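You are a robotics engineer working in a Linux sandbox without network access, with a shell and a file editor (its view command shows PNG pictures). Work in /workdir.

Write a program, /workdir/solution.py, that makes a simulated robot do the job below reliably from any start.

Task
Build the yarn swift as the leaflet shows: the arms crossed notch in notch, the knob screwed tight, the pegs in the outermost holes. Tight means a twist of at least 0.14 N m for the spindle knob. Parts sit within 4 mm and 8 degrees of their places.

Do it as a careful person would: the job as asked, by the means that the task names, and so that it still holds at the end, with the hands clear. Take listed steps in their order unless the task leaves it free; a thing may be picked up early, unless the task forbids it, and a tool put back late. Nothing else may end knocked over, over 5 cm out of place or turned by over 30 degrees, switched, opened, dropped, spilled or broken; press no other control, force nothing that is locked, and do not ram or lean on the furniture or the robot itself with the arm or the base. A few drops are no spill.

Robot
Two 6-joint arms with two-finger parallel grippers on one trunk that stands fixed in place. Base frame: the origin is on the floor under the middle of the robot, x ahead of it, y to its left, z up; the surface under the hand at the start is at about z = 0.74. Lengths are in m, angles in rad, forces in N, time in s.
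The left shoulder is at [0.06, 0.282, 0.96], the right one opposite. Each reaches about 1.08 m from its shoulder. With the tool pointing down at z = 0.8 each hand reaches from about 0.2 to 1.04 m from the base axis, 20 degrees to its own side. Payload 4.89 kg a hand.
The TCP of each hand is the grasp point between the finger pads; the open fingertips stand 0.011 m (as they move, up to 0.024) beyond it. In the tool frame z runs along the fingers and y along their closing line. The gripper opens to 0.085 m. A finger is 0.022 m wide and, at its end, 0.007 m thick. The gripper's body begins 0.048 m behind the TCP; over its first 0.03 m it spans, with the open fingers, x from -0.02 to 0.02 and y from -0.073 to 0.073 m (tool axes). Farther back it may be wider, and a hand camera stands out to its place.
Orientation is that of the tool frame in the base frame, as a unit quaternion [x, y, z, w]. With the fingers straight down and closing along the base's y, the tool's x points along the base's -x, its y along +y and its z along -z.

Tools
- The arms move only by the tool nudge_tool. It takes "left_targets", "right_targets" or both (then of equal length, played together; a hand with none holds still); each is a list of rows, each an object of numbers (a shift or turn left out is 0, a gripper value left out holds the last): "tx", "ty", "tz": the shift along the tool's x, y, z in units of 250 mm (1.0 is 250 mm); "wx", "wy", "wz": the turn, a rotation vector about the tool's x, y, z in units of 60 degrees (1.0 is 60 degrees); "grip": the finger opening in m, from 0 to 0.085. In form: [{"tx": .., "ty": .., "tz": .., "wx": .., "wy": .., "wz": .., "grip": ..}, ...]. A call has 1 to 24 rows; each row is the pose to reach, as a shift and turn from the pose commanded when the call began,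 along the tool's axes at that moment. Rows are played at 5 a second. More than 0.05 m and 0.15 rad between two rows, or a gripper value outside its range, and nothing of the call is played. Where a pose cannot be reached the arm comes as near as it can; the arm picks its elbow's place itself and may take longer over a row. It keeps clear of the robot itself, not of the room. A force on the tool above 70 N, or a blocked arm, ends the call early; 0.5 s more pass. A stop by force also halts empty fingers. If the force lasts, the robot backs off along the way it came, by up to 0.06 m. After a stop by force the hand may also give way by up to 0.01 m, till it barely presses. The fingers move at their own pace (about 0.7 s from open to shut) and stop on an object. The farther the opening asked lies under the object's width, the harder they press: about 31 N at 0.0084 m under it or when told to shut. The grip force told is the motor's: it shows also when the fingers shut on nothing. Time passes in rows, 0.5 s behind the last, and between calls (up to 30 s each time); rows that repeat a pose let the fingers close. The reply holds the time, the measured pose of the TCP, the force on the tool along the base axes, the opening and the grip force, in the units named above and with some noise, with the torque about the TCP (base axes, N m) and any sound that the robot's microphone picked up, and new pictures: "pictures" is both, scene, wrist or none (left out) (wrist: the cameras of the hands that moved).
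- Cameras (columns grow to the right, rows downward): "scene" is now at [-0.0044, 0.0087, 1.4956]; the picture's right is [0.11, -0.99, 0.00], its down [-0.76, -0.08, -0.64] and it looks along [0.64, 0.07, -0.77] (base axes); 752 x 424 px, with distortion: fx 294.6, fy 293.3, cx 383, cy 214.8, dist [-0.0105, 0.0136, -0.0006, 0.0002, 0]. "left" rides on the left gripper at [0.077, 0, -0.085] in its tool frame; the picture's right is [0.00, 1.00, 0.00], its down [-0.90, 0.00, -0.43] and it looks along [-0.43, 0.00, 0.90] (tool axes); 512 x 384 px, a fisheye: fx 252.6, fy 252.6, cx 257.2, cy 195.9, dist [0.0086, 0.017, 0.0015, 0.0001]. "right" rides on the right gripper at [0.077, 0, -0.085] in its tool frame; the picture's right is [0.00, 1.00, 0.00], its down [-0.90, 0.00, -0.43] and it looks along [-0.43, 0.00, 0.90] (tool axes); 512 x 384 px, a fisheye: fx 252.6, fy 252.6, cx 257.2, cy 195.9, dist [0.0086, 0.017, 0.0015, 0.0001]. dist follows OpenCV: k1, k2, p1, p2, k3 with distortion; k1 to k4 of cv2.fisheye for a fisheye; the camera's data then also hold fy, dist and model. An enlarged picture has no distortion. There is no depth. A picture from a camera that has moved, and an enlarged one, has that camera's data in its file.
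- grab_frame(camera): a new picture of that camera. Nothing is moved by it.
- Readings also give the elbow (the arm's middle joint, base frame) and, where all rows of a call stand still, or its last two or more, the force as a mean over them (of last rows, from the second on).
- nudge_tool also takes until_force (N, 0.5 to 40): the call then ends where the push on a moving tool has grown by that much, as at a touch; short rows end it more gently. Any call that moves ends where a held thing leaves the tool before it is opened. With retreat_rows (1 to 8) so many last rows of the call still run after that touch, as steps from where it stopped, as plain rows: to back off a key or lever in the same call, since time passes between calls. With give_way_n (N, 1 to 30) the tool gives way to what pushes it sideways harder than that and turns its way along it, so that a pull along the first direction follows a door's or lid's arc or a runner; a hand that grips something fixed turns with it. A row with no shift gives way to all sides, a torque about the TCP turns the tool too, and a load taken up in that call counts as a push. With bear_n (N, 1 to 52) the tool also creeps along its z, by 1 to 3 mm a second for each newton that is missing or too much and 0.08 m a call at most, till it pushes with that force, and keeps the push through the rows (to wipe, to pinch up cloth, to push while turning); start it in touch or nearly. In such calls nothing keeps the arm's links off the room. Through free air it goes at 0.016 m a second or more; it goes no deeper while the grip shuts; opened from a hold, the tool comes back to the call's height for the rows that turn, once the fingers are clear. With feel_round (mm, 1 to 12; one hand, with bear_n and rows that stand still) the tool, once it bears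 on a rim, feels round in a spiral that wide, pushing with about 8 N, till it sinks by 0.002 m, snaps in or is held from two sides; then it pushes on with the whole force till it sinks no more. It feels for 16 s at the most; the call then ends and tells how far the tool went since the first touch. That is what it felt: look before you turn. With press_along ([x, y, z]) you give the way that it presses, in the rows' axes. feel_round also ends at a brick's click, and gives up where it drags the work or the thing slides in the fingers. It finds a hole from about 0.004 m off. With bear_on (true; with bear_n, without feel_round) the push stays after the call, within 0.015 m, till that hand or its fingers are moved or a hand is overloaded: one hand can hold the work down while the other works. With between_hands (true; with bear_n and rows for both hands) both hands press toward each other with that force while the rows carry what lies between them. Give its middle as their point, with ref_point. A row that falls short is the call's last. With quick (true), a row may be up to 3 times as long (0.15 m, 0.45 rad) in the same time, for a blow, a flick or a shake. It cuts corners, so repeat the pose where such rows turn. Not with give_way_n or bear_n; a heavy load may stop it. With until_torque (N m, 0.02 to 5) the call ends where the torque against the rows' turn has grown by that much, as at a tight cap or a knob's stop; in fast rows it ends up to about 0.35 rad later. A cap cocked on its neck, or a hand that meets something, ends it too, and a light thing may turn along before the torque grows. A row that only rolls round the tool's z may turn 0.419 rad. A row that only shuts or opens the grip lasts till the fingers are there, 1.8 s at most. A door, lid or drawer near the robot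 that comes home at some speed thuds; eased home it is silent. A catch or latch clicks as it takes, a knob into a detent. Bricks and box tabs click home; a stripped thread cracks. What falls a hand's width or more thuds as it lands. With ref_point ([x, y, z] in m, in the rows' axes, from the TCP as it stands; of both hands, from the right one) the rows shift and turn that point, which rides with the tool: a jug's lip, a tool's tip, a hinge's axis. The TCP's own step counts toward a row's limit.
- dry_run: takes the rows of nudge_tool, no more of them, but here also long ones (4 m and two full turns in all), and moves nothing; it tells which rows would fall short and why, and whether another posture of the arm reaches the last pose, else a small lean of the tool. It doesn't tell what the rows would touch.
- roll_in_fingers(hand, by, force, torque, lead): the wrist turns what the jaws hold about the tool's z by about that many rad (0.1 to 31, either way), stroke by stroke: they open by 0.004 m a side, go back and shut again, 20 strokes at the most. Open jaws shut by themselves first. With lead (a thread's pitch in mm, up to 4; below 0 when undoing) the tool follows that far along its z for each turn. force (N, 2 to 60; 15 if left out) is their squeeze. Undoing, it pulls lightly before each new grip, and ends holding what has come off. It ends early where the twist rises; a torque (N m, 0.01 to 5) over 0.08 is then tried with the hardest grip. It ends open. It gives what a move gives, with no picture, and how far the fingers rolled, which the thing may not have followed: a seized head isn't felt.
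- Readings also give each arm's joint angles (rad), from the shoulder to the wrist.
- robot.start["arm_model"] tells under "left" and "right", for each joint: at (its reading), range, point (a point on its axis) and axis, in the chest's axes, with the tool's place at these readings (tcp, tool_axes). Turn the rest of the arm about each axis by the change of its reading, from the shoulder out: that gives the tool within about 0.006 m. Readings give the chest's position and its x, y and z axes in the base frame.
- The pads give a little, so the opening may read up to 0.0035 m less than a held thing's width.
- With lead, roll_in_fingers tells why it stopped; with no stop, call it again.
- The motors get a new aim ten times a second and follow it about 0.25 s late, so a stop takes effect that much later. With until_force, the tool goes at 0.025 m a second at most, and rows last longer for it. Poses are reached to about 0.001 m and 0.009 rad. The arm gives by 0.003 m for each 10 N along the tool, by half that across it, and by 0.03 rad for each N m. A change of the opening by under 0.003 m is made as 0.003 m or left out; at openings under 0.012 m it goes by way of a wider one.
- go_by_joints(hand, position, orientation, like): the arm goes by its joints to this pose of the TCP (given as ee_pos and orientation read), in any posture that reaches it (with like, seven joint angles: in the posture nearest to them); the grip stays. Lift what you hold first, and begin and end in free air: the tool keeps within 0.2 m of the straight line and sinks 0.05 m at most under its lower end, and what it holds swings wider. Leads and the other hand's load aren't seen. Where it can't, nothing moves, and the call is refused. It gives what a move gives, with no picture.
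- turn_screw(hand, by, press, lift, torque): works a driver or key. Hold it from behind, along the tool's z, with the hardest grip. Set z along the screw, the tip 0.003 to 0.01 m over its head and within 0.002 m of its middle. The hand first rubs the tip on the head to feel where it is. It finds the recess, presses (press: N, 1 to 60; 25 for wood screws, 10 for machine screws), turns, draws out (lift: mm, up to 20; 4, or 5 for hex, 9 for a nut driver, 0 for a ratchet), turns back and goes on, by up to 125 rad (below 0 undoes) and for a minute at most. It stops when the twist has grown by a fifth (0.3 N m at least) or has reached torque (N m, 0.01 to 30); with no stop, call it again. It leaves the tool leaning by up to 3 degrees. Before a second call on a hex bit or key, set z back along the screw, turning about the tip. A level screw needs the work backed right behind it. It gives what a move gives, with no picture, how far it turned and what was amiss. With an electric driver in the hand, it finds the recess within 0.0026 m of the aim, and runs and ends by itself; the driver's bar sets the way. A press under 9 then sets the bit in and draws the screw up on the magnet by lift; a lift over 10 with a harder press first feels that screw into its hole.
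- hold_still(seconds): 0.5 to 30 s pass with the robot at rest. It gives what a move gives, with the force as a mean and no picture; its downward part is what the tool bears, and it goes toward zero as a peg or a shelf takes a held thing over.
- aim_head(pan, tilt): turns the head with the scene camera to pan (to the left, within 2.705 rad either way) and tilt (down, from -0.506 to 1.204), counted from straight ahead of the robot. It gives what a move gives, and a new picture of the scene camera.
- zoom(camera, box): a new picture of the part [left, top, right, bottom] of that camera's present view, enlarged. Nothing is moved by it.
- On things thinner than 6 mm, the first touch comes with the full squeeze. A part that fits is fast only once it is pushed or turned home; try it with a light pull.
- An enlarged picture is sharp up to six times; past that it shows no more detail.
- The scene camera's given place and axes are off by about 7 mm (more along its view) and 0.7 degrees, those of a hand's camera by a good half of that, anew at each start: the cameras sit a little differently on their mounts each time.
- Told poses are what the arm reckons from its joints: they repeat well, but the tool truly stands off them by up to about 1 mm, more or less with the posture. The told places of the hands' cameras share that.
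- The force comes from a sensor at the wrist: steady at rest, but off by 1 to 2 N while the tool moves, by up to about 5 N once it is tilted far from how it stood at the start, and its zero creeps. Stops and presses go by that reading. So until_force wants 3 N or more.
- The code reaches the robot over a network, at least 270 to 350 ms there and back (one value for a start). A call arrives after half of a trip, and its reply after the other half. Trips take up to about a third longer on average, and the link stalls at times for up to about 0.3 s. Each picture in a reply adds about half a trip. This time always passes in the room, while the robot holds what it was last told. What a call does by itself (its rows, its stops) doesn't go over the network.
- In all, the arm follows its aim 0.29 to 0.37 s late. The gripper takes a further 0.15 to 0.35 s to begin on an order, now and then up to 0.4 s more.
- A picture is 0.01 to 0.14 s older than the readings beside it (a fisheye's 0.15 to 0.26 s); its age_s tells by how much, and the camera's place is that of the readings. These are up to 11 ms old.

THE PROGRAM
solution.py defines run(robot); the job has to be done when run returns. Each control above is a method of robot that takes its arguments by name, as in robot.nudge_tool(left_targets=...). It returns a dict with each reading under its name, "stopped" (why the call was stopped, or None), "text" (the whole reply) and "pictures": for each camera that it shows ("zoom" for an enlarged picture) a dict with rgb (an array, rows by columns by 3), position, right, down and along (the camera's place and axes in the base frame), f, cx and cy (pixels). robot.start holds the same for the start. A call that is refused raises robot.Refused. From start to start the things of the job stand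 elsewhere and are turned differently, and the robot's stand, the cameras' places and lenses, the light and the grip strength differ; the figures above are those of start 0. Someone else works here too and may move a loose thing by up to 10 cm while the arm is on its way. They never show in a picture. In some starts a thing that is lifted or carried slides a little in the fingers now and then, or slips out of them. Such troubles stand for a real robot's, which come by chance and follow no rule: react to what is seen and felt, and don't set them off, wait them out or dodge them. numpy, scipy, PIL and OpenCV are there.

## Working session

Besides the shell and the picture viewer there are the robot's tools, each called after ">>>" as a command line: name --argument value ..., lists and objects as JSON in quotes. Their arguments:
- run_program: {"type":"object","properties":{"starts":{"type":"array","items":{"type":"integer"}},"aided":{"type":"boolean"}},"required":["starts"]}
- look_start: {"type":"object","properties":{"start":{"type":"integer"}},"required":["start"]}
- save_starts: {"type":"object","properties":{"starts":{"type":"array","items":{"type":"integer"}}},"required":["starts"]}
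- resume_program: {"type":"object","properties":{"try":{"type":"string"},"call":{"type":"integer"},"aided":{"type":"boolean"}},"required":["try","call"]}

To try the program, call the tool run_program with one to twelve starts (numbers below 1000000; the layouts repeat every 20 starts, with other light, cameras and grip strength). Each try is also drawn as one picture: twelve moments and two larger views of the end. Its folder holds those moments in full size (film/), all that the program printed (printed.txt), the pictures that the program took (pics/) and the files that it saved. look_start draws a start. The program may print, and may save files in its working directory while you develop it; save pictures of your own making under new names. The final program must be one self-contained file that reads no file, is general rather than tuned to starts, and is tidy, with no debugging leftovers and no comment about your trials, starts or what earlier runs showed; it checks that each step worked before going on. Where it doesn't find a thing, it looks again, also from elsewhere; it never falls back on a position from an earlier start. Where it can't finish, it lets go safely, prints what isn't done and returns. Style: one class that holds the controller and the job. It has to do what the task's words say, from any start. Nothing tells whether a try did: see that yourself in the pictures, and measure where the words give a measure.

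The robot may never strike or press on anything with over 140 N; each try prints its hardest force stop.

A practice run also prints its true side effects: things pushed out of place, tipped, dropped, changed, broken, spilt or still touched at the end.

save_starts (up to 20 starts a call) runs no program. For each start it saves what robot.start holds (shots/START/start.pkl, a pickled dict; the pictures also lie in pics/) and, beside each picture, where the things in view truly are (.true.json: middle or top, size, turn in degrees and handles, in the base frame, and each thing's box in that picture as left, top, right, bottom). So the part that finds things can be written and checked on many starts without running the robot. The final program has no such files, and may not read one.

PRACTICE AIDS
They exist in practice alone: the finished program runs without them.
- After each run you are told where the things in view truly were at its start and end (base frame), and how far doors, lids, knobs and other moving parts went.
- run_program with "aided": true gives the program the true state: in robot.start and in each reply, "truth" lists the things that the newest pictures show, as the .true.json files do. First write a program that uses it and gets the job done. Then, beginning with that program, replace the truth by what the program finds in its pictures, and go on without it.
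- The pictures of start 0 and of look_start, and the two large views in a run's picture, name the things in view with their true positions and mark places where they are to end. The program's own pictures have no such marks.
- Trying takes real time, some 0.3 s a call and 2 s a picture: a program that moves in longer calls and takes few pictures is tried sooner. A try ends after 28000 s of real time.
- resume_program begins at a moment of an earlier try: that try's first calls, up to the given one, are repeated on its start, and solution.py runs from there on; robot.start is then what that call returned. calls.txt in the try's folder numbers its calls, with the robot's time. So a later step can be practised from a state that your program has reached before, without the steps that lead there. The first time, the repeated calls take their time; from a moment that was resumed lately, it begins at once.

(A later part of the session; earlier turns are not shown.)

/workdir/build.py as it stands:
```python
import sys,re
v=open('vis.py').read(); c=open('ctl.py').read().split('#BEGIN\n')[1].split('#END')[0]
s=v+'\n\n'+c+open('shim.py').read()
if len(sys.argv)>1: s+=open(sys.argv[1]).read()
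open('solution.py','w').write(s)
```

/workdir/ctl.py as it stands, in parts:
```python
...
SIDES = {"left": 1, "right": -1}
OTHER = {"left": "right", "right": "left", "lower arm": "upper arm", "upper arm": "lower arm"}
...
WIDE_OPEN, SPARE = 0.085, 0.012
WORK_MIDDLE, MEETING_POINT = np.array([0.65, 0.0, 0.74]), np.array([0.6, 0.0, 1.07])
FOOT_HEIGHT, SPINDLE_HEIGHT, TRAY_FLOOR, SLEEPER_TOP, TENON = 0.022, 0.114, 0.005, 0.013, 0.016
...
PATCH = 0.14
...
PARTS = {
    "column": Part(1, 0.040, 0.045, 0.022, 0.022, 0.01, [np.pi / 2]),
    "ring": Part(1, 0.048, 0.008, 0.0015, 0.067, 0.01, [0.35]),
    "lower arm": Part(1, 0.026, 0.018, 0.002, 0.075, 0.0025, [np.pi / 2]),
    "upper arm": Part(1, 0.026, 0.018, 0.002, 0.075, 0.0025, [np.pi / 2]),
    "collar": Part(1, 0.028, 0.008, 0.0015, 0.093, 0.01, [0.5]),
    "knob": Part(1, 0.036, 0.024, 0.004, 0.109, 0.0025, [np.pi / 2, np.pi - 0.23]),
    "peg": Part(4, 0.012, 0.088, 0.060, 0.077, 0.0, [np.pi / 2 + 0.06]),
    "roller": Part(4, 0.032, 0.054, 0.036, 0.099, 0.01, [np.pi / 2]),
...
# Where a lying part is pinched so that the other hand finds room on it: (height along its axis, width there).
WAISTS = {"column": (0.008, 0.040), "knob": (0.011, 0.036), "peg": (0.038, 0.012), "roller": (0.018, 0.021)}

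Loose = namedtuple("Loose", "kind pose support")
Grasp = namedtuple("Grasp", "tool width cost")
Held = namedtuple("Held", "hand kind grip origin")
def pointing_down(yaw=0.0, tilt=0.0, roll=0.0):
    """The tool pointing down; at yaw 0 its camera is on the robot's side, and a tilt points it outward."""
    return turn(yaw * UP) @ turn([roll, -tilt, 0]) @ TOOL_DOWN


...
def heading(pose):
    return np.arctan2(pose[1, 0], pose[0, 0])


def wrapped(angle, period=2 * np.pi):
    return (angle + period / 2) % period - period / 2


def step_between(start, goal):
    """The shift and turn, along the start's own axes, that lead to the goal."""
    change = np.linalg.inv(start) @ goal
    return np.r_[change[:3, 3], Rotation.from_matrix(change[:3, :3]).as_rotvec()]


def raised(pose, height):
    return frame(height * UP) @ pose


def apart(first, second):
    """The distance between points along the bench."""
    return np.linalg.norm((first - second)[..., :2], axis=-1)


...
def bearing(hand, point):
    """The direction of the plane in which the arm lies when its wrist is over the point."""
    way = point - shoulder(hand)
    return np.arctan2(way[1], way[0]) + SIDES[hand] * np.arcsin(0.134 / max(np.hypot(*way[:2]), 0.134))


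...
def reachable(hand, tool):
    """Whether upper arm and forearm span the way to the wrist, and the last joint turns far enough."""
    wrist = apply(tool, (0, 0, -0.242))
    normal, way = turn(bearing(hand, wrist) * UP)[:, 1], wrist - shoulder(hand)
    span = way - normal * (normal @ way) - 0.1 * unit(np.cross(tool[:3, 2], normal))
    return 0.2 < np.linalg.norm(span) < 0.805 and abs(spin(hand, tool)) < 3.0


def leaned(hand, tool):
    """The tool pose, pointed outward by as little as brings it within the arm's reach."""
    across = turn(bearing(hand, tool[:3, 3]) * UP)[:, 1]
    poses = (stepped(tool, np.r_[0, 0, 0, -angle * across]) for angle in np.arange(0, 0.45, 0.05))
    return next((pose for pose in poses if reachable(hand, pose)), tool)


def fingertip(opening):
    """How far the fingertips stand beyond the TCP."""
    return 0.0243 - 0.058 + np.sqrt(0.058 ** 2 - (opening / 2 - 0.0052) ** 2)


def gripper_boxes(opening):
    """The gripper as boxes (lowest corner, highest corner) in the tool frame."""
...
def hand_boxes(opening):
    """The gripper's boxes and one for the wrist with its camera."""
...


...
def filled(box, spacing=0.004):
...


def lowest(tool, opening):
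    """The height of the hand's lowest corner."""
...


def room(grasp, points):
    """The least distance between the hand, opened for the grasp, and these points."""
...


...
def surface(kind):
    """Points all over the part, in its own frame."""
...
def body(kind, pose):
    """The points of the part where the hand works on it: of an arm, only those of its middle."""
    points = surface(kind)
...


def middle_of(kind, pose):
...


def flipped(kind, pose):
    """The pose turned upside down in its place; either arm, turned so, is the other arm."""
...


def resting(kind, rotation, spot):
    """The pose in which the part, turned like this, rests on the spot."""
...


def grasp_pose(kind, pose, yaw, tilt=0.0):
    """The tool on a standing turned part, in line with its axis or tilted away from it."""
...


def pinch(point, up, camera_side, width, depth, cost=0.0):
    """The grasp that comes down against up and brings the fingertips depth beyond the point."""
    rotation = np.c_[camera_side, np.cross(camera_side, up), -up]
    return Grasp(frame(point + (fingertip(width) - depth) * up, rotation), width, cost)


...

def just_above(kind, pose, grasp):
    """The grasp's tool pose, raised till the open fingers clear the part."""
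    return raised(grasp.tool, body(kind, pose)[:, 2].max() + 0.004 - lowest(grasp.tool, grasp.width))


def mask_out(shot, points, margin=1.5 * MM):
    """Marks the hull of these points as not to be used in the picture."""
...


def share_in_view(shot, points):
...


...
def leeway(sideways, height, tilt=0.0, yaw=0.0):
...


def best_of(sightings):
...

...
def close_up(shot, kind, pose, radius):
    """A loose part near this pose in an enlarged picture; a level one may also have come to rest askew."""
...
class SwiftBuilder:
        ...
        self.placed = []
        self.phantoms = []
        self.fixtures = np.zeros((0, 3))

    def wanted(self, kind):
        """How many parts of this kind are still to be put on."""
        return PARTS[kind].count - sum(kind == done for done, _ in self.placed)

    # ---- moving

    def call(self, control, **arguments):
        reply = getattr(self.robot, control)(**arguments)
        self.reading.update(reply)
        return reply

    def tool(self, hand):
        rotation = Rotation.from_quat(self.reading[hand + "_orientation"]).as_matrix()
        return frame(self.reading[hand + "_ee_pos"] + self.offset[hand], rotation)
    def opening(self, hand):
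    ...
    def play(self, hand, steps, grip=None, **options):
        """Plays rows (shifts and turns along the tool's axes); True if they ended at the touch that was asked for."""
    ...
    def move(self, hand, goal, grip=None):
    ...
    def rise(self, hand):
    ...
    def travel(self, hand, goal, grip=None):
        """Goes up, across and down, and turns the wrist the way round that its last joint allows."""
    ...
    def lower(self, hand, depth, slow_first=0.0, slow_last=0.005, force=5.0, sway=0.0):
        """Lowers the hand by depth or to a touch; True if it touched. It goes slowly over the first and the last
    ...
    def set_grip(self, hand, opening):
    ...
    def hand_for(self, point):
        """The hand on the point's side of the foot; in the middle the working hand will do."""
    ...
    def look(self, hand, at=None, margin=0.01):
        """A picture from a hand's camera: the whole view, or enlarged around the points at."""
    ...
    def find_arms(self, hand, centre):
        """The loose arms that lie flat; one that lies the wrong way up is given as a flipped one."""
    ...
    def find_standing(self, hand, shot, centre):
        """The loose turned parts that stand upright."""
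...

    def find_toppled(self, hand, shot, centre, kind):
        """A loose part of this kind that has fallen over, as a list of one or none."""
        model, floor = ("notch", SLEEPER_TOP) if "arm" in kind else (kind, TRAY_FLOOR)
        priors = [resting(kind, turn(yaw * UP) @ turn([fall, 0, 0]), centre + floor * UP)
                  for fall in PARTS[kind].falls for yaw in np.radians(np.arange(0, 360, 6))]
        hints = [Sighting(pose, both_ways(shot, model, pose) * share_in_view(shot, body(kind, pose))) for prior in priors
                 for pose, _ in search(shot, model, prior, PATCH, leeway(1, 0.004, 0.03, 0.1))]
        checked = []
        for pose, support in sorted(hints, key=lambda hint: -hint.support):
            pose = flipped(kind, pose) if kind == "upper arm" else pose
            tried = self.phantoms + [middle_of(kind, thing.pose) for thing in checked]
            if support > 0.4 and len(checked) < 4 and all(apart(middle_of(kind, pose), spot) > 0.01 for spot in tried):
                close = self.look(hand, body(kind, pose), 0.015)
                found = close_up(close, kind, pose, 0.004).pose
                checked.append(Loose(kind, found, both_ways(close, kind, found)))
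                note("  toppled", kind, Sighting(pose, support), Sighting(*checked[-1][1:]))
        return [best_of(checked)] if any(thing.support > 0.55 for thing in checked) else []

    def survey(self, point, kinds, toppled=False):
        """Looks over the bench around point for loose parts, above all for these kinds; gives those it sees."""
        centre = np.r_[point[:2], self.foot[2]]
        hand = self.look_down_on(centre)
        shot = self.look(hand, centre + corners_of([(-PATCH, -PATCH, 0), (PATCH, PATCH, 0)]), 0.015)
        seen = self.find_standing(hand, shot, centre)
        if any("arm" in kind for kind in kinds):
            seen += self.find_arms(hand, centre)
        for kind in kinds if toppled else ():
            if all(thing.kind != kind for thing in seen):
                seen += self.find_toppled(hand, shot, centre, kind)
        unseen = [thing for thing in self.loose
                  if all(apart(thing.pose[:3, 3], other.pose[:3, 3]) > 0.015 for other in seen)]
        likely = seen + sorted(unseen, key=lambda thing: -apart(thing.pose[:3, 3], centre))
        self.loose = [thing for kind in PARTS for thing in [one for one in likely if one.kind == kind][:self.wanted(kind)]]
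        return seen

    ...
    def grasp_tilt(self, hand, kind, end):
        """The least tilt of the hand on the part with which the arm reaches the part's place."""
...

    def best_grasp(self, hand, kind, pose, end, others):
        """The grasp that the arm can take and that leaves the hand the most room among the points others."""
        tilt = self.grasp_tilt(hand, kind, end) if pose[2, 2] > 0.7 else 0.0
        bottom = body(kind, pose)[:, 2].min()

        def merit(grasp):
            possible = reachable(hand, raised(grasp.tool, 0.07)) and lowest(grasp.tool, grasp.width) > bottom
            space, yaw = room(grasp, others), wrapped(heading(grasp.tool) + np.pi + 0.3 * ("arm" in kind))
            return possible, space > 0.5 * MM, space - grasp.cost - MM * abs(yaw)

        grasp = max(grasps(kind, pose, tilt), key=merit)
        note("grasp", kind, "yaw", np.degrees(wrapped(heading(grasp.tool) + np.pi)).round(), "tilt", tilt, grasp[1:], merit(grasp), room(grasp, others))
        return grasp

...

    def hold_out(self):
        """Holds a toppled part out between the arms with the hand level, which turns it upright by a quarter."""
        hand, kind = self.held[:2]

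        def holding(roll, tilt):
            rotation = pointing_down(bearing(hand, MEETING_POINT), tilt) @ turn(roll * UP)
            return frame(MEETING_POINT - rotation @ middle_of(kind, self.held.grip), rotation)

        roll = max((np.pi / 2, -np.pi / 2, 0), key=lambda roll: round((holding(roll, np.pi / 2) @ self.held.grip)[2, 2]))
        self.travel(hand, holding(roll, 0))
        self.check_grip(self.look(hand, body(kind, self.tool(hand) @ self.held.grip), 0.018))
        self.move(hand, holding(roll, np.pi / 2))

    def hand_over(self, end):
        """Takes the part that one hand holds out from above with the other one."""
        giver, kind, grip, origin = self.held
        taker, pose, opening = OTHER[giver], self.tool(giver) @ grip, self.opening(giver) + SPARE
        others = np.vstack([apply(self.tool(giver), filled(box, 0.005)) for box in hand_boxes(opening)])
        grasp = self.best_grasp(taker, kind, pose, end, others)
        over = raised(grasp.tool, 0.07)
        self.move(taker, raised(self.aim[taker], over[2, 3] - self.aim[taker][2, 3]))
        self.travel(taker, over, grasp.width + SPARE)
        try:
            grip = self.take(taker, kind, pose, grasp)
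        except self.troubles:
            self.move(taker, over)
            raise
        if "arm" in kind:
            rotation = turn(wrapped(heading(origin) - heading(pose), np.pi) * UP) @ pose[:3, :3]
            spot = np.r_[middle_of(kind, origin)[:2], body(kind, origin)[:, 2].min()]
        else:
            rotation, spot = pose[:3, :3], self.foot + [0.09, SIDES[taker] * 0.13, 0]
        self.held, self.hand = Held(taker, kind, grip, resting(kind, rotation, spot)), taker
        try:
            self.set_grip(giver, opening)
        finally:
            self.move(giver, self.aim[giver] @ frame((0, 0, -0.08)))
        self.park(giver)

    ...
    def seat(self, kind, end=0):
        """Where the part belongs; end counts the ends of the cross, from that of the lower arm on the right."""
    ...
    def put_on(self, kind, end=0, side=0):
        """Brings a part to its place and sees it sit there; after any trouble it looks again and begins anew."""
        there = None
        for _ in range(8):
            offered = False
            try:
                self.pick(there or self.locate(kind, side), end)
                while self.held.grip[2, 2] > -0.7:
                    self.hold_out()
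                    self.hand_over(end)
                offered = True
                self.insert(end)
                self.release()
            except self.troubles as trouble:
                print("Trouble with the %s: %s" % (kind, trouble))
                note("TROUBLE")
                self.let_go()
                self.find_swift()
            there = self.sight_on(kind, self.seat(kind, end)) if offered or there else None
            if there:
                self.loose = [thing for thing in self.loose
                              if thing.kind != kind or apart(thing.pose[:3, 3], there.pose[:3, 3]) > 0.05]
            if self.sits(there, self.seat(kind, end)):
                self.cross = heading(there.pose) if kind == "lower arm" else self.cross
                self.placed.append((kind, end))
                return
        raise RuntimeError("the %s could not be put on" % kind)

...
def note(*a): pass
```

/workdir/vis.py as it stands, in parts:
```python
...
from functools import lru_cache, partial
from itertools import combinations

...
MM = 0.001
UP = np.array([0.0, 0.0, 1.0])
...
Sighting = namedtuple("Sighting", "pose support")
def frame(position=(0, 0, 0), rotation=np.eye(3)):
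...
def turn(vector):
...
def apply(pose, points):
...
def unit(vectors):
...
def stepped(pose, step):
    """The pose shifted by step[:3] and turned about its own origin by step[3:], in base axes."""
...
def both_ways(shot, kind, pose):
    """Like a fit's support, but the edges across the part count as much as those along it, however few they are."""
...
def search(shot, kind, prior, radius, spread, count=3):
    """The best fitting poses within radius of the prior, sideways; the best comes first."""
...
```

View /workdir/tmp/a.png

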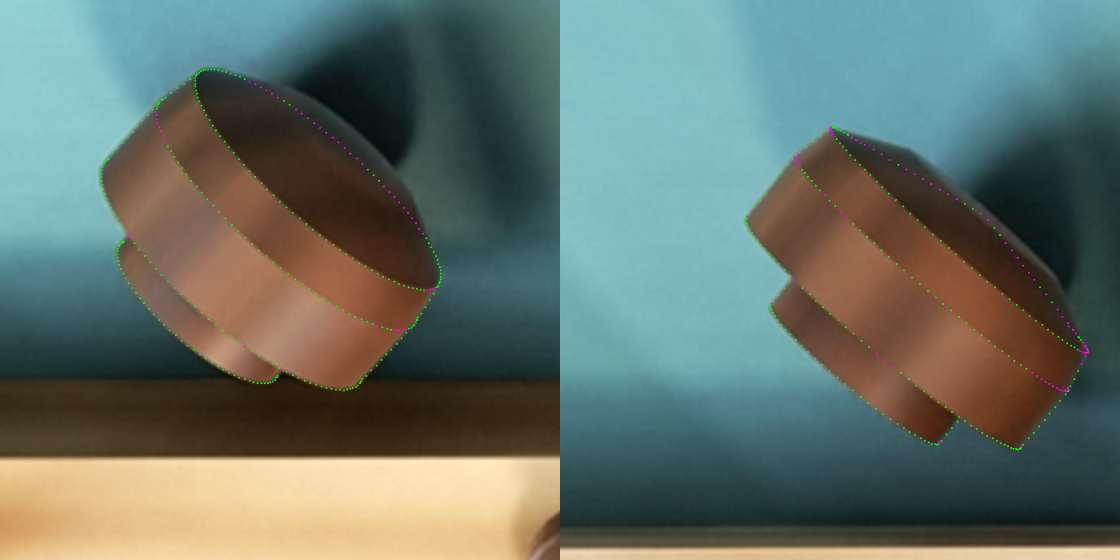

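```bash
cd /workdir && python3 - <<'E'
s=open('ctl.py').read()
def rep(a,b):
    global s
    assert s.count(a)==1,(s.count(a),a)
    s=s.replace(a,b)
def between(a,b): return s[s.index(a):s.index(b)]
rep('[np.pi / 2, np.pi - 0.23]','[np.pi / 2 + 0.15, np.pi]')
rep('[np.pi / 2 + 0.06]','[np.pi / 2 + 0.06, 0.5]')
rep(between('WAISTS = {','Loose = namedtuple'),'''WAISTS = {"column": [(0.008, 0.040)], "knob": [(0.011, 0.036)], "peg": [(0.038, 0.012), (0.005, 0.008)],
          "roller": [(0.018, 0.021)]}
ALIKE_AT_BOTH_ENDS = ("column", "ring", "collar", "roller")

''')
rep('Grasp = namedtuple("Grasp", "tool width cost")','Grasp = namedtuple("Grasp", "part tool width cost")')
rep(between('def pinch(','def just_above('),'''def pinches(pose, point, up, camera_side, width, depth, cost=0.0):
    """Grasps that come down against up, centred or a little aside, and bring the fingertips depth beyond the point."""
    rotation = np.c_[camera_side, np.cross(camera_side, up), -up]
    tool = frame(point + (fingertip(width) - depth) * up, rotation)
    return [Grasp(pose, tool @ frame((0, aside, 0)), width, cost + 1.1 * abs(aside)) for aside in (0, -0.004, 0.004)]


def arm_grasps(kind, pose):
    part = PARTS[kind]
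    flat = abs(pose[2, 2]) > 0.7
    face, width, height = (pose[:3, 2], part.width, part.height) if flat else (pose[:3, 1], part.height, part.width)
    up, full = face * np.sign(face[2]), part.height - part.hold
    for along, offset, depth in product((pose[:3, 0], -pose[:3, 0]), (0.035, 0.07), (full, 0.011, 0.007)):
        point = middle_of(kind, pose) + height / 2 * up - offset * along
        yield from pinches(pose, point, up, along, width, depth, 1.3 * (full - depth) + offset / 9)


def lying_grasps(kind, pose):
    axis = pose[:3, 2]
    side = unit(np.cross(axis, UP))
    up = np.cross(side, axis)
    for rank, (height, width) in enumerate(WAISTS.get(kind, ())):
        yield from pinches(pose, apply(pose, height * UP), up, -axis, width, 0.006, 0.005 * rank)
    if kind in ALIKE_AT_BOTH_ENDS:
        yield from pinches(pose, middle_of(kind, pose), up, side, PARTS[kind].height, 0.008, 0.005)


def grasps(kind, pose, tilt):
    """The ways to take the part from above as it stands or lies; a cost counts like that much less room."""
    if "arm" in kind:
        return arm_grasps(kind, pose)
    ends = [pose, flipped(kind, pose)]
    if abs(pose[2, 2]) < 0.7:
        return [grasp for end in ends[:1 + (kind in ALIKE_AT_BOTH_ENDS)] for grasp in lying_grasps(kind, end)]
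    upright = max(ends, key=lambda end: end[2, 2])
    return [Grasp(upright if kind in ALIKE_AT_BOTH_ENDS else pose, grasp_pose(kind, upright, yaw, tilt),
                  PARTS[kind].width, 0.0) for yaw in np.radians(np.arange(-180, 180, 5))]


''')
rep('''def just_above(kind, pose, grasp):
    """The grasp's tool pose, raised till the open fingers clear the part."""
    return raised(grasp.tool, body(kind, pose)[:, 2].max()''','''def just_above(kind, grasp):
    """The grasp's tool pose, raised till the open fingers clear the part."""
    return raised(grasp.tool, body(kind, grasp.part)[:, 2].max()''')
rep(between('    def find_toppled(','    def survey('),'''    def doubted(self, kind, pose):
        """Whether the hand has come for a part at this spot twice and found none."""
        return sum(apart(middle_of(kind, pose), spot) < 0.01 for spot in self.phantoms) >= 2

    def look_closer(self, hand, kind, pose):
        """The toppled part that may lie about here, as an enlarged picture shows it."""
        shot = self.look(hand, body(kind, pose), 0.015)
        across = unit(np.cross(UP, pose[:3, 2]))
        starts = [stepped(pose, np.r_[0, 0, 0, pitch * across + yaw * UP])
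                  for pitch in (0, -0.2, 0.2) for yaw in (0, -0.08, 0.08)]
        starts = [frame(middle_of(kind, pose) - middle_of(kind, start)) @ start for start in starts]
        fitted = [close_up(shot, kind, start, 0.004).pose for start in starts]
        return best_of(Loose(kind, found, both_ways(shot, kind, found)) for found in fitted)

    def find_toppled(self, hand, shot, centre, kind):
        """A loose part of this kind that has fallen over, as a list of one or none."""
        model, floor = ("notch", SLEEPER_TOP) if "arm" in kind else (kind, TRAY_FLOOR)
        priors = [resting(kind, turn(yaw * UP) @ turn([fall, 0, 0]), centre + floor * UP) for fall in PARTS[kind].falls
                  for yaw in np.radians(np.arange(0, 1 if fall == np.pi else 360, 6))]
        hints = [Sighting(pose, both_ways(shot, model, pose) * share_in_view(shot, body(kind, pose))) for prior in priors
                 for pose, _ in search(shot, model, prior, PATCH, leeway(1, 0.004, 0.03, 0.1))]
        checked = []
        for pose, support in sorted(hints, key=lambda hint: -hint.support):
            pose = flipped(kind, pose) if kind == "upper arm" else pose
            if support < 0.38 or len(checked) == 4 or any(thing.support > 0.7 for thing in checked):
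                break
            if all(apart(middle_of(kind, pose), middle_of(kind, thing.pose)) > 0.012 for thing in checked):
                thing = self.look_closer(hand, kind, pose)
                checked.append(thing._replace(support=0.0) if self.doubted(kind, thing.pose) else thing)
                note("  toppled", kind, Sighting(pose, support), Sighting(*checked[-1][1:]), middle_of(kind, thing.pose) * 1e3)
        return [best_of(checked)] if any(thing.support > 0.55 for thing in checked) else []

''')
rep('''            seen += self.find_arms(hand, centre)
        for kind in kinds if toppled else ():
''','''            seen += self.find_arms(hand, centre)
        seen = [thing for thing in seen if not self.doubted(thing.kind, thing.pose)]
        for kind, pose in self.obstacles(seen):
            mask_out(shot, apply(pose, surface(kind)), 0)
        for kind in kinds if toppled else ():
''')
rep('''        seen = self.find_standing(hand, shot, centre)
''','''        seen = self.find_standing(hand, shot._replace(free=shot.free.copy()), centre)
''')
rep('''    # ---- moving
''','''    def obstacles(self, loose):
        """The kinds and poses of the parts that are put on, and of these loose ones."""
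        return [(kind, self.seat(kind, end)) for kind, end in self.placed] + [thing[:2] for thing in loose]

    # ---- moving
''')
rep(between('    def best_grasp(','    def hold_out('),'''    def best_grasp(self, hand, kind, pose, end, others, floor=0.0):
        """The grasp that the arm can take and that leaves the hand the most room among the points others."""
        tilt = self.grasp_tilt(hand, kind, end) if pose[2, 2] > 0.7 else 0.0

        def merit(grasp):
            possible = reachable(hand, raised(grasp.tool, 0.07)) and lowest(grasp.tool, grasp.width) > floor
            space, yaw = room(grasp, others), wrapped(heading(grasp.tool) + np.pi + 0.3 * ("arm" in kind))
            return possible, space > 0.5 * MM, space - grasp.cost - MM * abs(yaw)

        grasp = max(grasps(kind, pose, tilt), key=merit)
        note("grasp", kind, "yaw", np.degrees(wrapped(heading(grasp.tool) + np.pi)).round(), "tilt", tilt, np.array(grasp[2:]) * 1e3, [bool(v) for v in merit(grasp)[:2]], round(room(grasp, others) * 1e3, 1))
        return grasp

    def take(self, hand, kind, grasp):
        """Lowers the open hand round the part and shuts it; gives how the part then sits in the hand."""
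        self.move(hand, just_above(kind, grasp))
        if self.lower(hand, self.aim[hand][2, 3] - grasp.tool[2, 3]):
            note("touched", (self.tool(hand)[2, 3] - grasp.tool[2, 3]) * 1e3)
            if self.tool(hand)[2, 3] > grasp.tool[2, 3] + 0.006:
                fingertips = [box[1] * [0, 1, 1] for box in gripper_boxes(self.opening(hand))[::4]]
                self.fixtures = np.vstack([self.fixtures, apply(self.tool(hand), fingertips)])
                raise RuntimeError("the fingers met something beside the %s" % kind)
            self.move(hand, raised(self.aim[hand], MM))
        self.set_grip(hand, 0)
        note("gripped", self.opening(hand), self.reading[hand + "_ft_force"], step_between(grasp.tool, self.tool(hand)) * 1e3)
        if abs(self.opening(hand) + 0.0015 - grasp.width) > 0.0045:
            self.phantoms.append(middle_of(kind, grasp.part))
            self.set_grip(hand, max(grasp.width, self.opening(hand)) + SPARE)
            raise RuntimeError("the fingers did not shut on the %s" % kind)
        grip = np.linalg.inv(self.tool(hand)) @ grasp.part
        return frame((0, -middle_of(kind, grip)[1], 0)) @ grip

    def shove(self, hand, kind, pose, others):
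        """Drags a lying part away from what is too close beside it, with the shut fingertips on its top."""
        points, middle = body(kind, pose), middle_of(kind, pose)
        along = unit(pose[:3, 0 if "arm" in kind else 2] * [1, 1, 0])
        side = np.cross(UP, along)
        away = -side * np.sign(side @ (others[np.argmin(np.linalg.norm(others - middle, axis=1))] - middle))
        top = points[np.argmax(points[:, 2])]
        spot = middle if "arm" in kind else middle + along * (along @ (top - middle)) - 0.006 * away
        yaw = wrapped(np.arctan2(side[1], side[0]), np.pi)
        self.travel(hand, frame((*spot[:2], top[2] + fingertip(0) + 0.008), pointing_down(yaw)), 0)
        if self.lower(hand, 0.02, 0.01, 0.01):
            note("shove", away, self.tool(hand)[:3, 3] * 1e3, top * 1e3)
            way = self.aim[hand][:3, :3].T @ away
            self.play(hand, np.outer(np.arange(1, 17) * 0.0015, np.r_[way, 0, 0, 0]), bear_n=4.0)
            self.aim[hand] = self.tool(hand)

    def pick(self, thing, end):
        kind, pose, _ = thing
        hand = self.hand_for(pose[:3, 3])
        loose = [other for other in self.loose if other is not thing]
        things = self.obstacles(other for other in loose if other.support) + [("foot", frame(self.foot))]
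        others = np.vstack([self.fixtures, *(apply(place, surface(other)) for other, place in things)])
        others = others[apart(others, pose[:3, 3]) < 0.2]
        bottom = body(kind, pose)[:, 2].min()
        stacked = "arm" in kind and bottom > self.foot[2] + SLEEPER_TOP + 0.008
        grasp = self.best_grasp(hand, kind, pose, end, others, bottom + 0.005 * stacked)
        self.travel(hand, raised(just_above(kind, grasp), 0.026), grasp.width + SPARE)
        shot = self.look(hand, body(kind, pose))
        found, support = close_up(shot, kind, grasp.part, 0.008)
        note("pick", kind, Sighting(found, support), (found[:3, 3] - grasp.part[:3, 3]) * 1e3)
        if support < 0.45:
            self.phantoms.append(middle_of(kind, pose))
            self.loose = loose + [thing._replace(support=0.0)]
            raise RuntimeError("the %s is not where it was" % kind)
        sunk, toward_eye = self.foot[2] - body(kind, found)[:, 2].min(), shot.camera[:3, 3] - middle_of(kind, found)
        found = frame(toward_eye * max(sunk, 0) / toward_eye[2]) @ found
        grasp = grasp._replace(part=found, tool=found @ np.linalg.inv(grasp.part) @ grasp.tool)
        try:
            self.held = Held(hand, kind, self.take(hand, kind, grasp), found)
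        except RuntimeError:
            lying = "arm" in kind or abs(pose[2, 2]) < 0.7
            if lying and room(grasp, others) < MM and apart(pose[:3, 3], self.foot) > 0.05:
                self.shove(hand, kind, found, others)
            raise
        self.loose = loose

''')
rep('grip = self.take(taker, kind, pose, grasp)','grip = self.take(taker, kind, grasp)')
rep('''            rotation, spot = pose[:3, :3], self.foot''','''            rotation, spot = grasp.part[:3, :3], self.foot''')
rep('''        for _ in range(8):
            offered''','''        for _ in range(10):
            offered''')
open('ctl.py','w').write(s)
s=open('vis.py').read()
rep('from itertools import combinations','from itertools import combinations, product')
open('vis.py','w').write(s)
E
grep -n "pinch\b\|just_above\|Grasp(" ctl.py; cat > stress.py <<'E'
# practice only: lets chosen parts fall on their first way, to exercise the recovery
_pick = SwiftBuilder.pick
_seen = {}
def _stress_pick(self, thing, end):
    if not _seen:
        _seen["rng"] = rng = np.random.default_rng(int(abs(self.foot[0] * 1e6 + self.foot[1] * 1e7)))
        _seen["plan"] = _plan(rng)
        note("PLAN", _seen["plan"])
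    _pick(self, thing, end)
    hand, kind = self.held[:2]
    key = (kind, PARTS[kind].count - self.wanted(kind))
    if key in _seen["plan"]:
        _seen["plan"].remove(key)
        rng = _seen["rng"]
        share = rng.uniform(0.1, 0.8) * (rng.random() < 0.25)
        if share:
            self.rise(hand)
            goal = self.aim[hand].copy()
            goal[:2, 3] += share * (self.seat(kind, end)[:2, 3] - goal[:2, 3])
        else:
            goal = raised(self.aim[hand], rng.uniform(0.06, 0.13))
        goal = stepped(goal, np.r_[0, 0, 0, rng.normal(0, 0.04, 2), 0])
        self.move(hand, leaned(hand, goal))
        note("DROP", kind, share, goal[:3, 3] * 1e3)
        self.set_grip(hand, self.opening(hand) + 0.012)
        self.set_grip(hand, 0)
        self.set_grip(hand, 0)
SwiftBuilder.pick = _stress_pick
_patches = SwiftBuilder.patches
def _few(self):
    points = _patches(self)
    if not _seen: return points
    return sorted(points, key=lambda p: apart(p, self.aim[self.hand][:3, 3]))[:4]
SwiftBuilder.patches = _few
def _plan(rng):
    singles = ["column", "ring", "lower arm", "upper arm", "collar", "knob"]
    return [(str(k), 0) for k in rng.choice(singles, 2, replace=False, p=[.15, .05, .25, .2, .05, .3])] + [("peg", int(rng.integers(4))), ("roller", int(rng.integers(4)))]
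E
python3 build.py stress.py && cat > t18.py <<'E'
"""offline: grasps for toppled parts and the two hand-over stages"""
from ctl import *
import ctl
np.set_printoptions(precision=2,suppress=True,linewidth=200)
ctl.note=print
class R:
    Refused=Exception
    start={h+k:v for h in SIDES for k,v in (("_orientation",[0,1,0,0]),("_ee_pos",np.array([.5,.2*SIDES[h],1.1])),("_gripper_width",.085))}
b=SwiftBuilder(R()); b.foot=np.array([.61,0,.74])
for kind,fall in (("knob",1.75),("knob",np.pi),("peg",1.63),("column",1.57),("roller",1.57),("ring",1.57),("collar",1.57),("lower arm",np.pi),("upper arm",np.pi),("lower arm",1.57)):
    print('==',kind,fall)
    pose=resting(kind,turn(0.3*UP)@turn([fall,0,0]),np.array([.55,-.3,.745])); hand="right"
    g=b.best_grasp(hand,kind,pose,0,np.zeros((0,3))); grip=np.linalg.inv(g.tool)@g.part
    for n in range(4):
        if grip[2,2]<=-0.7: break
        def holding(roll,tilt):
            rotation=pointing_down(bearing(hand,MEETING_POINT),tilt)@turn(roll*UP)
            return frame(MEETING_POINT-rotation@middle_of(kind,grip),rotation)
        roll=max((np.pi/2,-np.pi/2,0),key=lambda roll:round((holding(roll,np.pi/2)@grip)[2,2]))
        tool=holding(roll,np.pi/2); pose=tool@grip
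        others=np.vstack([apply(tool,filled(box,0.005)) for box in hand_boxes(g.width+SPARE)])
        hand=OTHER[hand]; print('  roll',roll,'axis',pose[:3,2],end=' ')
        g=b.best_grasp(hand,kind,pose,0,others); grip=np.linalg.inv(g.tool)@g.part
E
python3 t18.py
```

```text
184:    return [Grasp(pose, tool @ frame((0, aside, 0)), width, cost + 1.1 * abs(aside)) for aside in (0, -0.004, 0.004)]
215:    return [Grasp(upright if kind in ALIKE_AT_BOTH_ENDS else pose, grasp_pose(kind, upright, yaw, tilt),
219:def just_above(kind, grasp):
683:        self.move(hand, just_above(kind, grasp))
726:        self.travel(hand, raised(just_above(kind, grasp), 0.026), grasp.width + SPARE)
== knob 1.75
grasp knob yaw -73.0 tilt 0.0 [36.  0.] [True, True] 12.0
  roll 0 axis [0. 0. 1.] grasp knob yaw -65.0 tilt 0.0 [36.  0.] [True, True] 12.0
== knob 3.141592653589793
grasp knob yaw 0.0 tilt 0.0 [36.  0.] [True, True] 12.0
  roll 1.5707963267948966 axis [ 0.89  0.45 -0.  ] grasp knob yaw 27.0 tilt 0.0 [36.  0.] [True, True] 11.4
  roll 0 axis [ 0. -0.  1.] grasp knob yaw 65.0 tilt 0.0 [36.  0.] [True, True] 12.0
== peg 1.63
grasp peg yaw -73.0 tilt 0.0 [12.  0.] [True, True] 12.0
  roll 0 axis [0. 0. 1.] grasp peg yaw 0.0 tilt 0.0 [12.  0.] [True, True] 11.4
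== column 1.57
grasp column yaw -73.0 tilt 0.0 [40.  0.] [True, True] 12.0
  roll 0 axis [0. 0. 1.] grasp column yaw -60.0 tilt 0.0 [40.  0.] [True, True] 12.0
== roller 1.57
grasp roller yaw -73.0 tilt 0.0 [21.  0.] [True, True] 12.0
  roll 0 axis [0. 0. 1.] grasp roller yaw 0.0 tilt 0.0 [32.  0.] [True, True] 8.5
== ring 1.57
grasp ring yaw 17.0 tilt 0.0 [8. 5.] [True, True] 12.0
  roll -1.5707963267948966 axis [ 0. -0.  1.] grasp ring yaw 25.0 tilt 0.0 [48.  0.] [True, True] 12.0
== collar 1.57
grasp collar yaw 17.0 tilt 0.0 [8. 5.] [True, True] 12.0
  roll -1.5707963267948966 axis [ 0. -0.  1.] grasp collar yaw 25.0 tilt 0.0 [28.  0.] [True, True] 8.7
== lower arm 3.141592653589793
grasp lower arm yaw 17.0 tilt 0.0 [26.    3.89] [True, True] 12.0
  roll 1.5707963267948966 axis [ 0.89  0.45 -0.  ] grasp lower arm yaw 117.0 tilt 0.0 [18.    3.89] [True, True] 12.0
  roll -1.5707963267948966 axis [ 0. -0.  1.] grasp lower arm yaw -117.0 tilt 0.0 [26.    3.89] [True, True] 12.0
== upper arm 3.141592653589793
grasp upper arm yaw 17.0 tilt 0.0 [26.    3.89] [True, True] 12.0
  roll 1.5707963267948966 axis [ 0.89  0.45 -0.  ] grasp upper arm yaw 117.0 tilt 0.0 [18.    3.89] [True, True] 12.0
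  roll -1.5707963267948966 axis [ 0. -0.  1.] grasp upper arm yaw -117.0 tilt 0.0 [26.    3.89] [True, True] 12.0
== lower arm 1.57
grasp lower arm yaw 17.0 tilt 0.0 [18.    3.89] [True, True] 12.0
  roll -1.5707963267948966 axis [ 0. -0.  1.] grasp lower arm yaw -63.0 tilt 0.0 [26.    3.89] [True, True] 12.0
```

```bash
cd /workdir && ls && wc -l vis.py ctl.py shim.py build.py stress.py solution.py && cat build.py stress.py shim.py
```

```text
__pycache__
b1.py
b2.py
build.py
cal1.py
cal2.py
collect.py
ctl.py
dbg.py
devlib.py
grab.py
kin.py
meas.py
meas2.py
mont.py
pc.py
pics
rp.py
runs
shim.py
shots
solution.py
start0
state.py
stress.py
t1.py
t10.py
t11.py
t12.py
t13.py
t14.py
t15.py
t16.py
t17.py
t18.py
t2.py
t3.py
t4.py
t5.py
t6.py
t7.py
t8.py
t9.py
tmp
vis.py
x1.py
x2.py
x3.py
   296 vis.py
  1038 ctl.py
    41 shim.py
     5 build.py
    37 stress.py
  1410 solution.py
  2827 total
import sys,re
v=open('vis.py').read(); c=open('ctl.py').read().split('#BEGIN\n')[1].split('#END')[0]
s=v+'\n\n'+c+open('shim.py').read()
if len(sys.argv)>1: s+=open(sys.argv[1]).read()
open('solution.py','w').write(s)
# practice only: lets chosen parts fall on their first way, to exercise the recovery
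_pick = SwiftBuilder.pick
_seen = {}
def _stress_pick(self, thing, end):
    if not _seen:
        _seen["rng"] = rng = np.random.default_rng(int(abs(self.foot[0] * 1e6 + self.foot[1] * 1e7)))
        _seen["plan"] = _plan(rng)
        note("PLAN", _seen["plan"])
    _pick(self, thing, end)
    hand, kind = self.held[:2]
    key = (kind, PARTS[kind].count - self.wanted(kind))
    if key in _seen["plan"]:
        _seen["plan"].remove(key)
        rng = _seen["rng"]
        share = rng.uniform(0.1, 0.8) * (rng.random() < 0.25)
        if share:
            self.rise(hand)
            goal = self.aim[hand].copy()
            goal[:2, 3] += share * (self.seat(kind, end)[:2, 3] - goal[:2, 3])
        else:
            goal = raised(self.aim[hand], rng.uniform(0.06, 0.13))
        goal = stepped(goal, np.r_[0, 0, 0, rng.normal(0, 0.04, 2), 0])
        self.move(hand, leaned(hand, goal))
        note("DROP", kind, share, goal[:3, 3] * 1e3)
        self.set_grip(hand, self.opening(hand) + 0.012)
        self.set_grip(hand, 0)
        self.set_grip(hand, 0)
SwiftBuilder.pick = _stress_pick
_patches = SwiftBuilder.patches
def _few(self):
    points = _patches(self)
    if not _seen: return points
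    return sorted(points, key=lambda p: apart(p, self.aim[self.hand][:3, 3]))[:4]
SwiftBuilder.patches = _few
def _plan(rng):
    singles = ["column", "ring", "lower arm", "upper arm", "collar", "knob"]
    return [(str(k), 0) for k in rng.choice(singles, 2, replace=False, p=[.15, .05, .25, .2, .05, .3])] + [("peg", int(rng.integers(4))), ("roller", int(rng.integers(4)))]


# ---- development recorder
import pickle as _pickle, time as _time
np.set_printoptions(precision=2, suppress=True, linewidth=170)
_count = [0]
def note(*a):
    def f(x):
        if isinstance(x, Sighting):
            return "<%s ax %s h %.1f s %.2f>" % (x.pose[:3, 3] * 1e3, x.pose[:2, 2] * 1e3, np.degrees(heading(x.pose)), x.support)
        return x
    print("#%d" % _count[0], *map(f, a))
class _Recorder:
    def __init__(self, robot):
        self._robot, self.start, self.Refused = robot, robot.start, robot.Refused
        self.log = [("start", {}, self._slim(robot.start))]
    def _slim(self, r):
        r = dict(r)
        r["pictures"] = {k: {a: b for a, b in p.items() if a != "rgb"} for k, p in r.get("pictures", {}).items()}
        return r
    def __getattr__(self, name):
        def call(**k):
            try:
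                r = getattr(self._robot, name)(**k)
            except self.Refused as e:
                note("REFUSED", name, e); self.log.append((name, k, str(e))); raise
            _count[0] += 1
            self.log.append((name, k, self._slim(r)))
            extra = [l for l in r["text"].split("\n") if not l.startswith(("time_s", "left_", "right_", "chest", "head pan", "left joints", "right joints"))]
            extra = [l for l in extra if "f, cx and cy of its own" not in l and "changed by as much as was asked" not in l and l.strip() and not l.startswith("taken")]
            if extra: note("TEXT", name, " | ".join(extra))
            return r
        return call
_run = run
def run(robot):
    rec = _Recorder(robot); t = _time.time()
    try:
        _run(rec)
    finally:
        _pickle.dump(rec.log, open("log.pkl", "wb"))
        print("real", round(_time.time() - t), "cpu", round(_time.process_time()))
```

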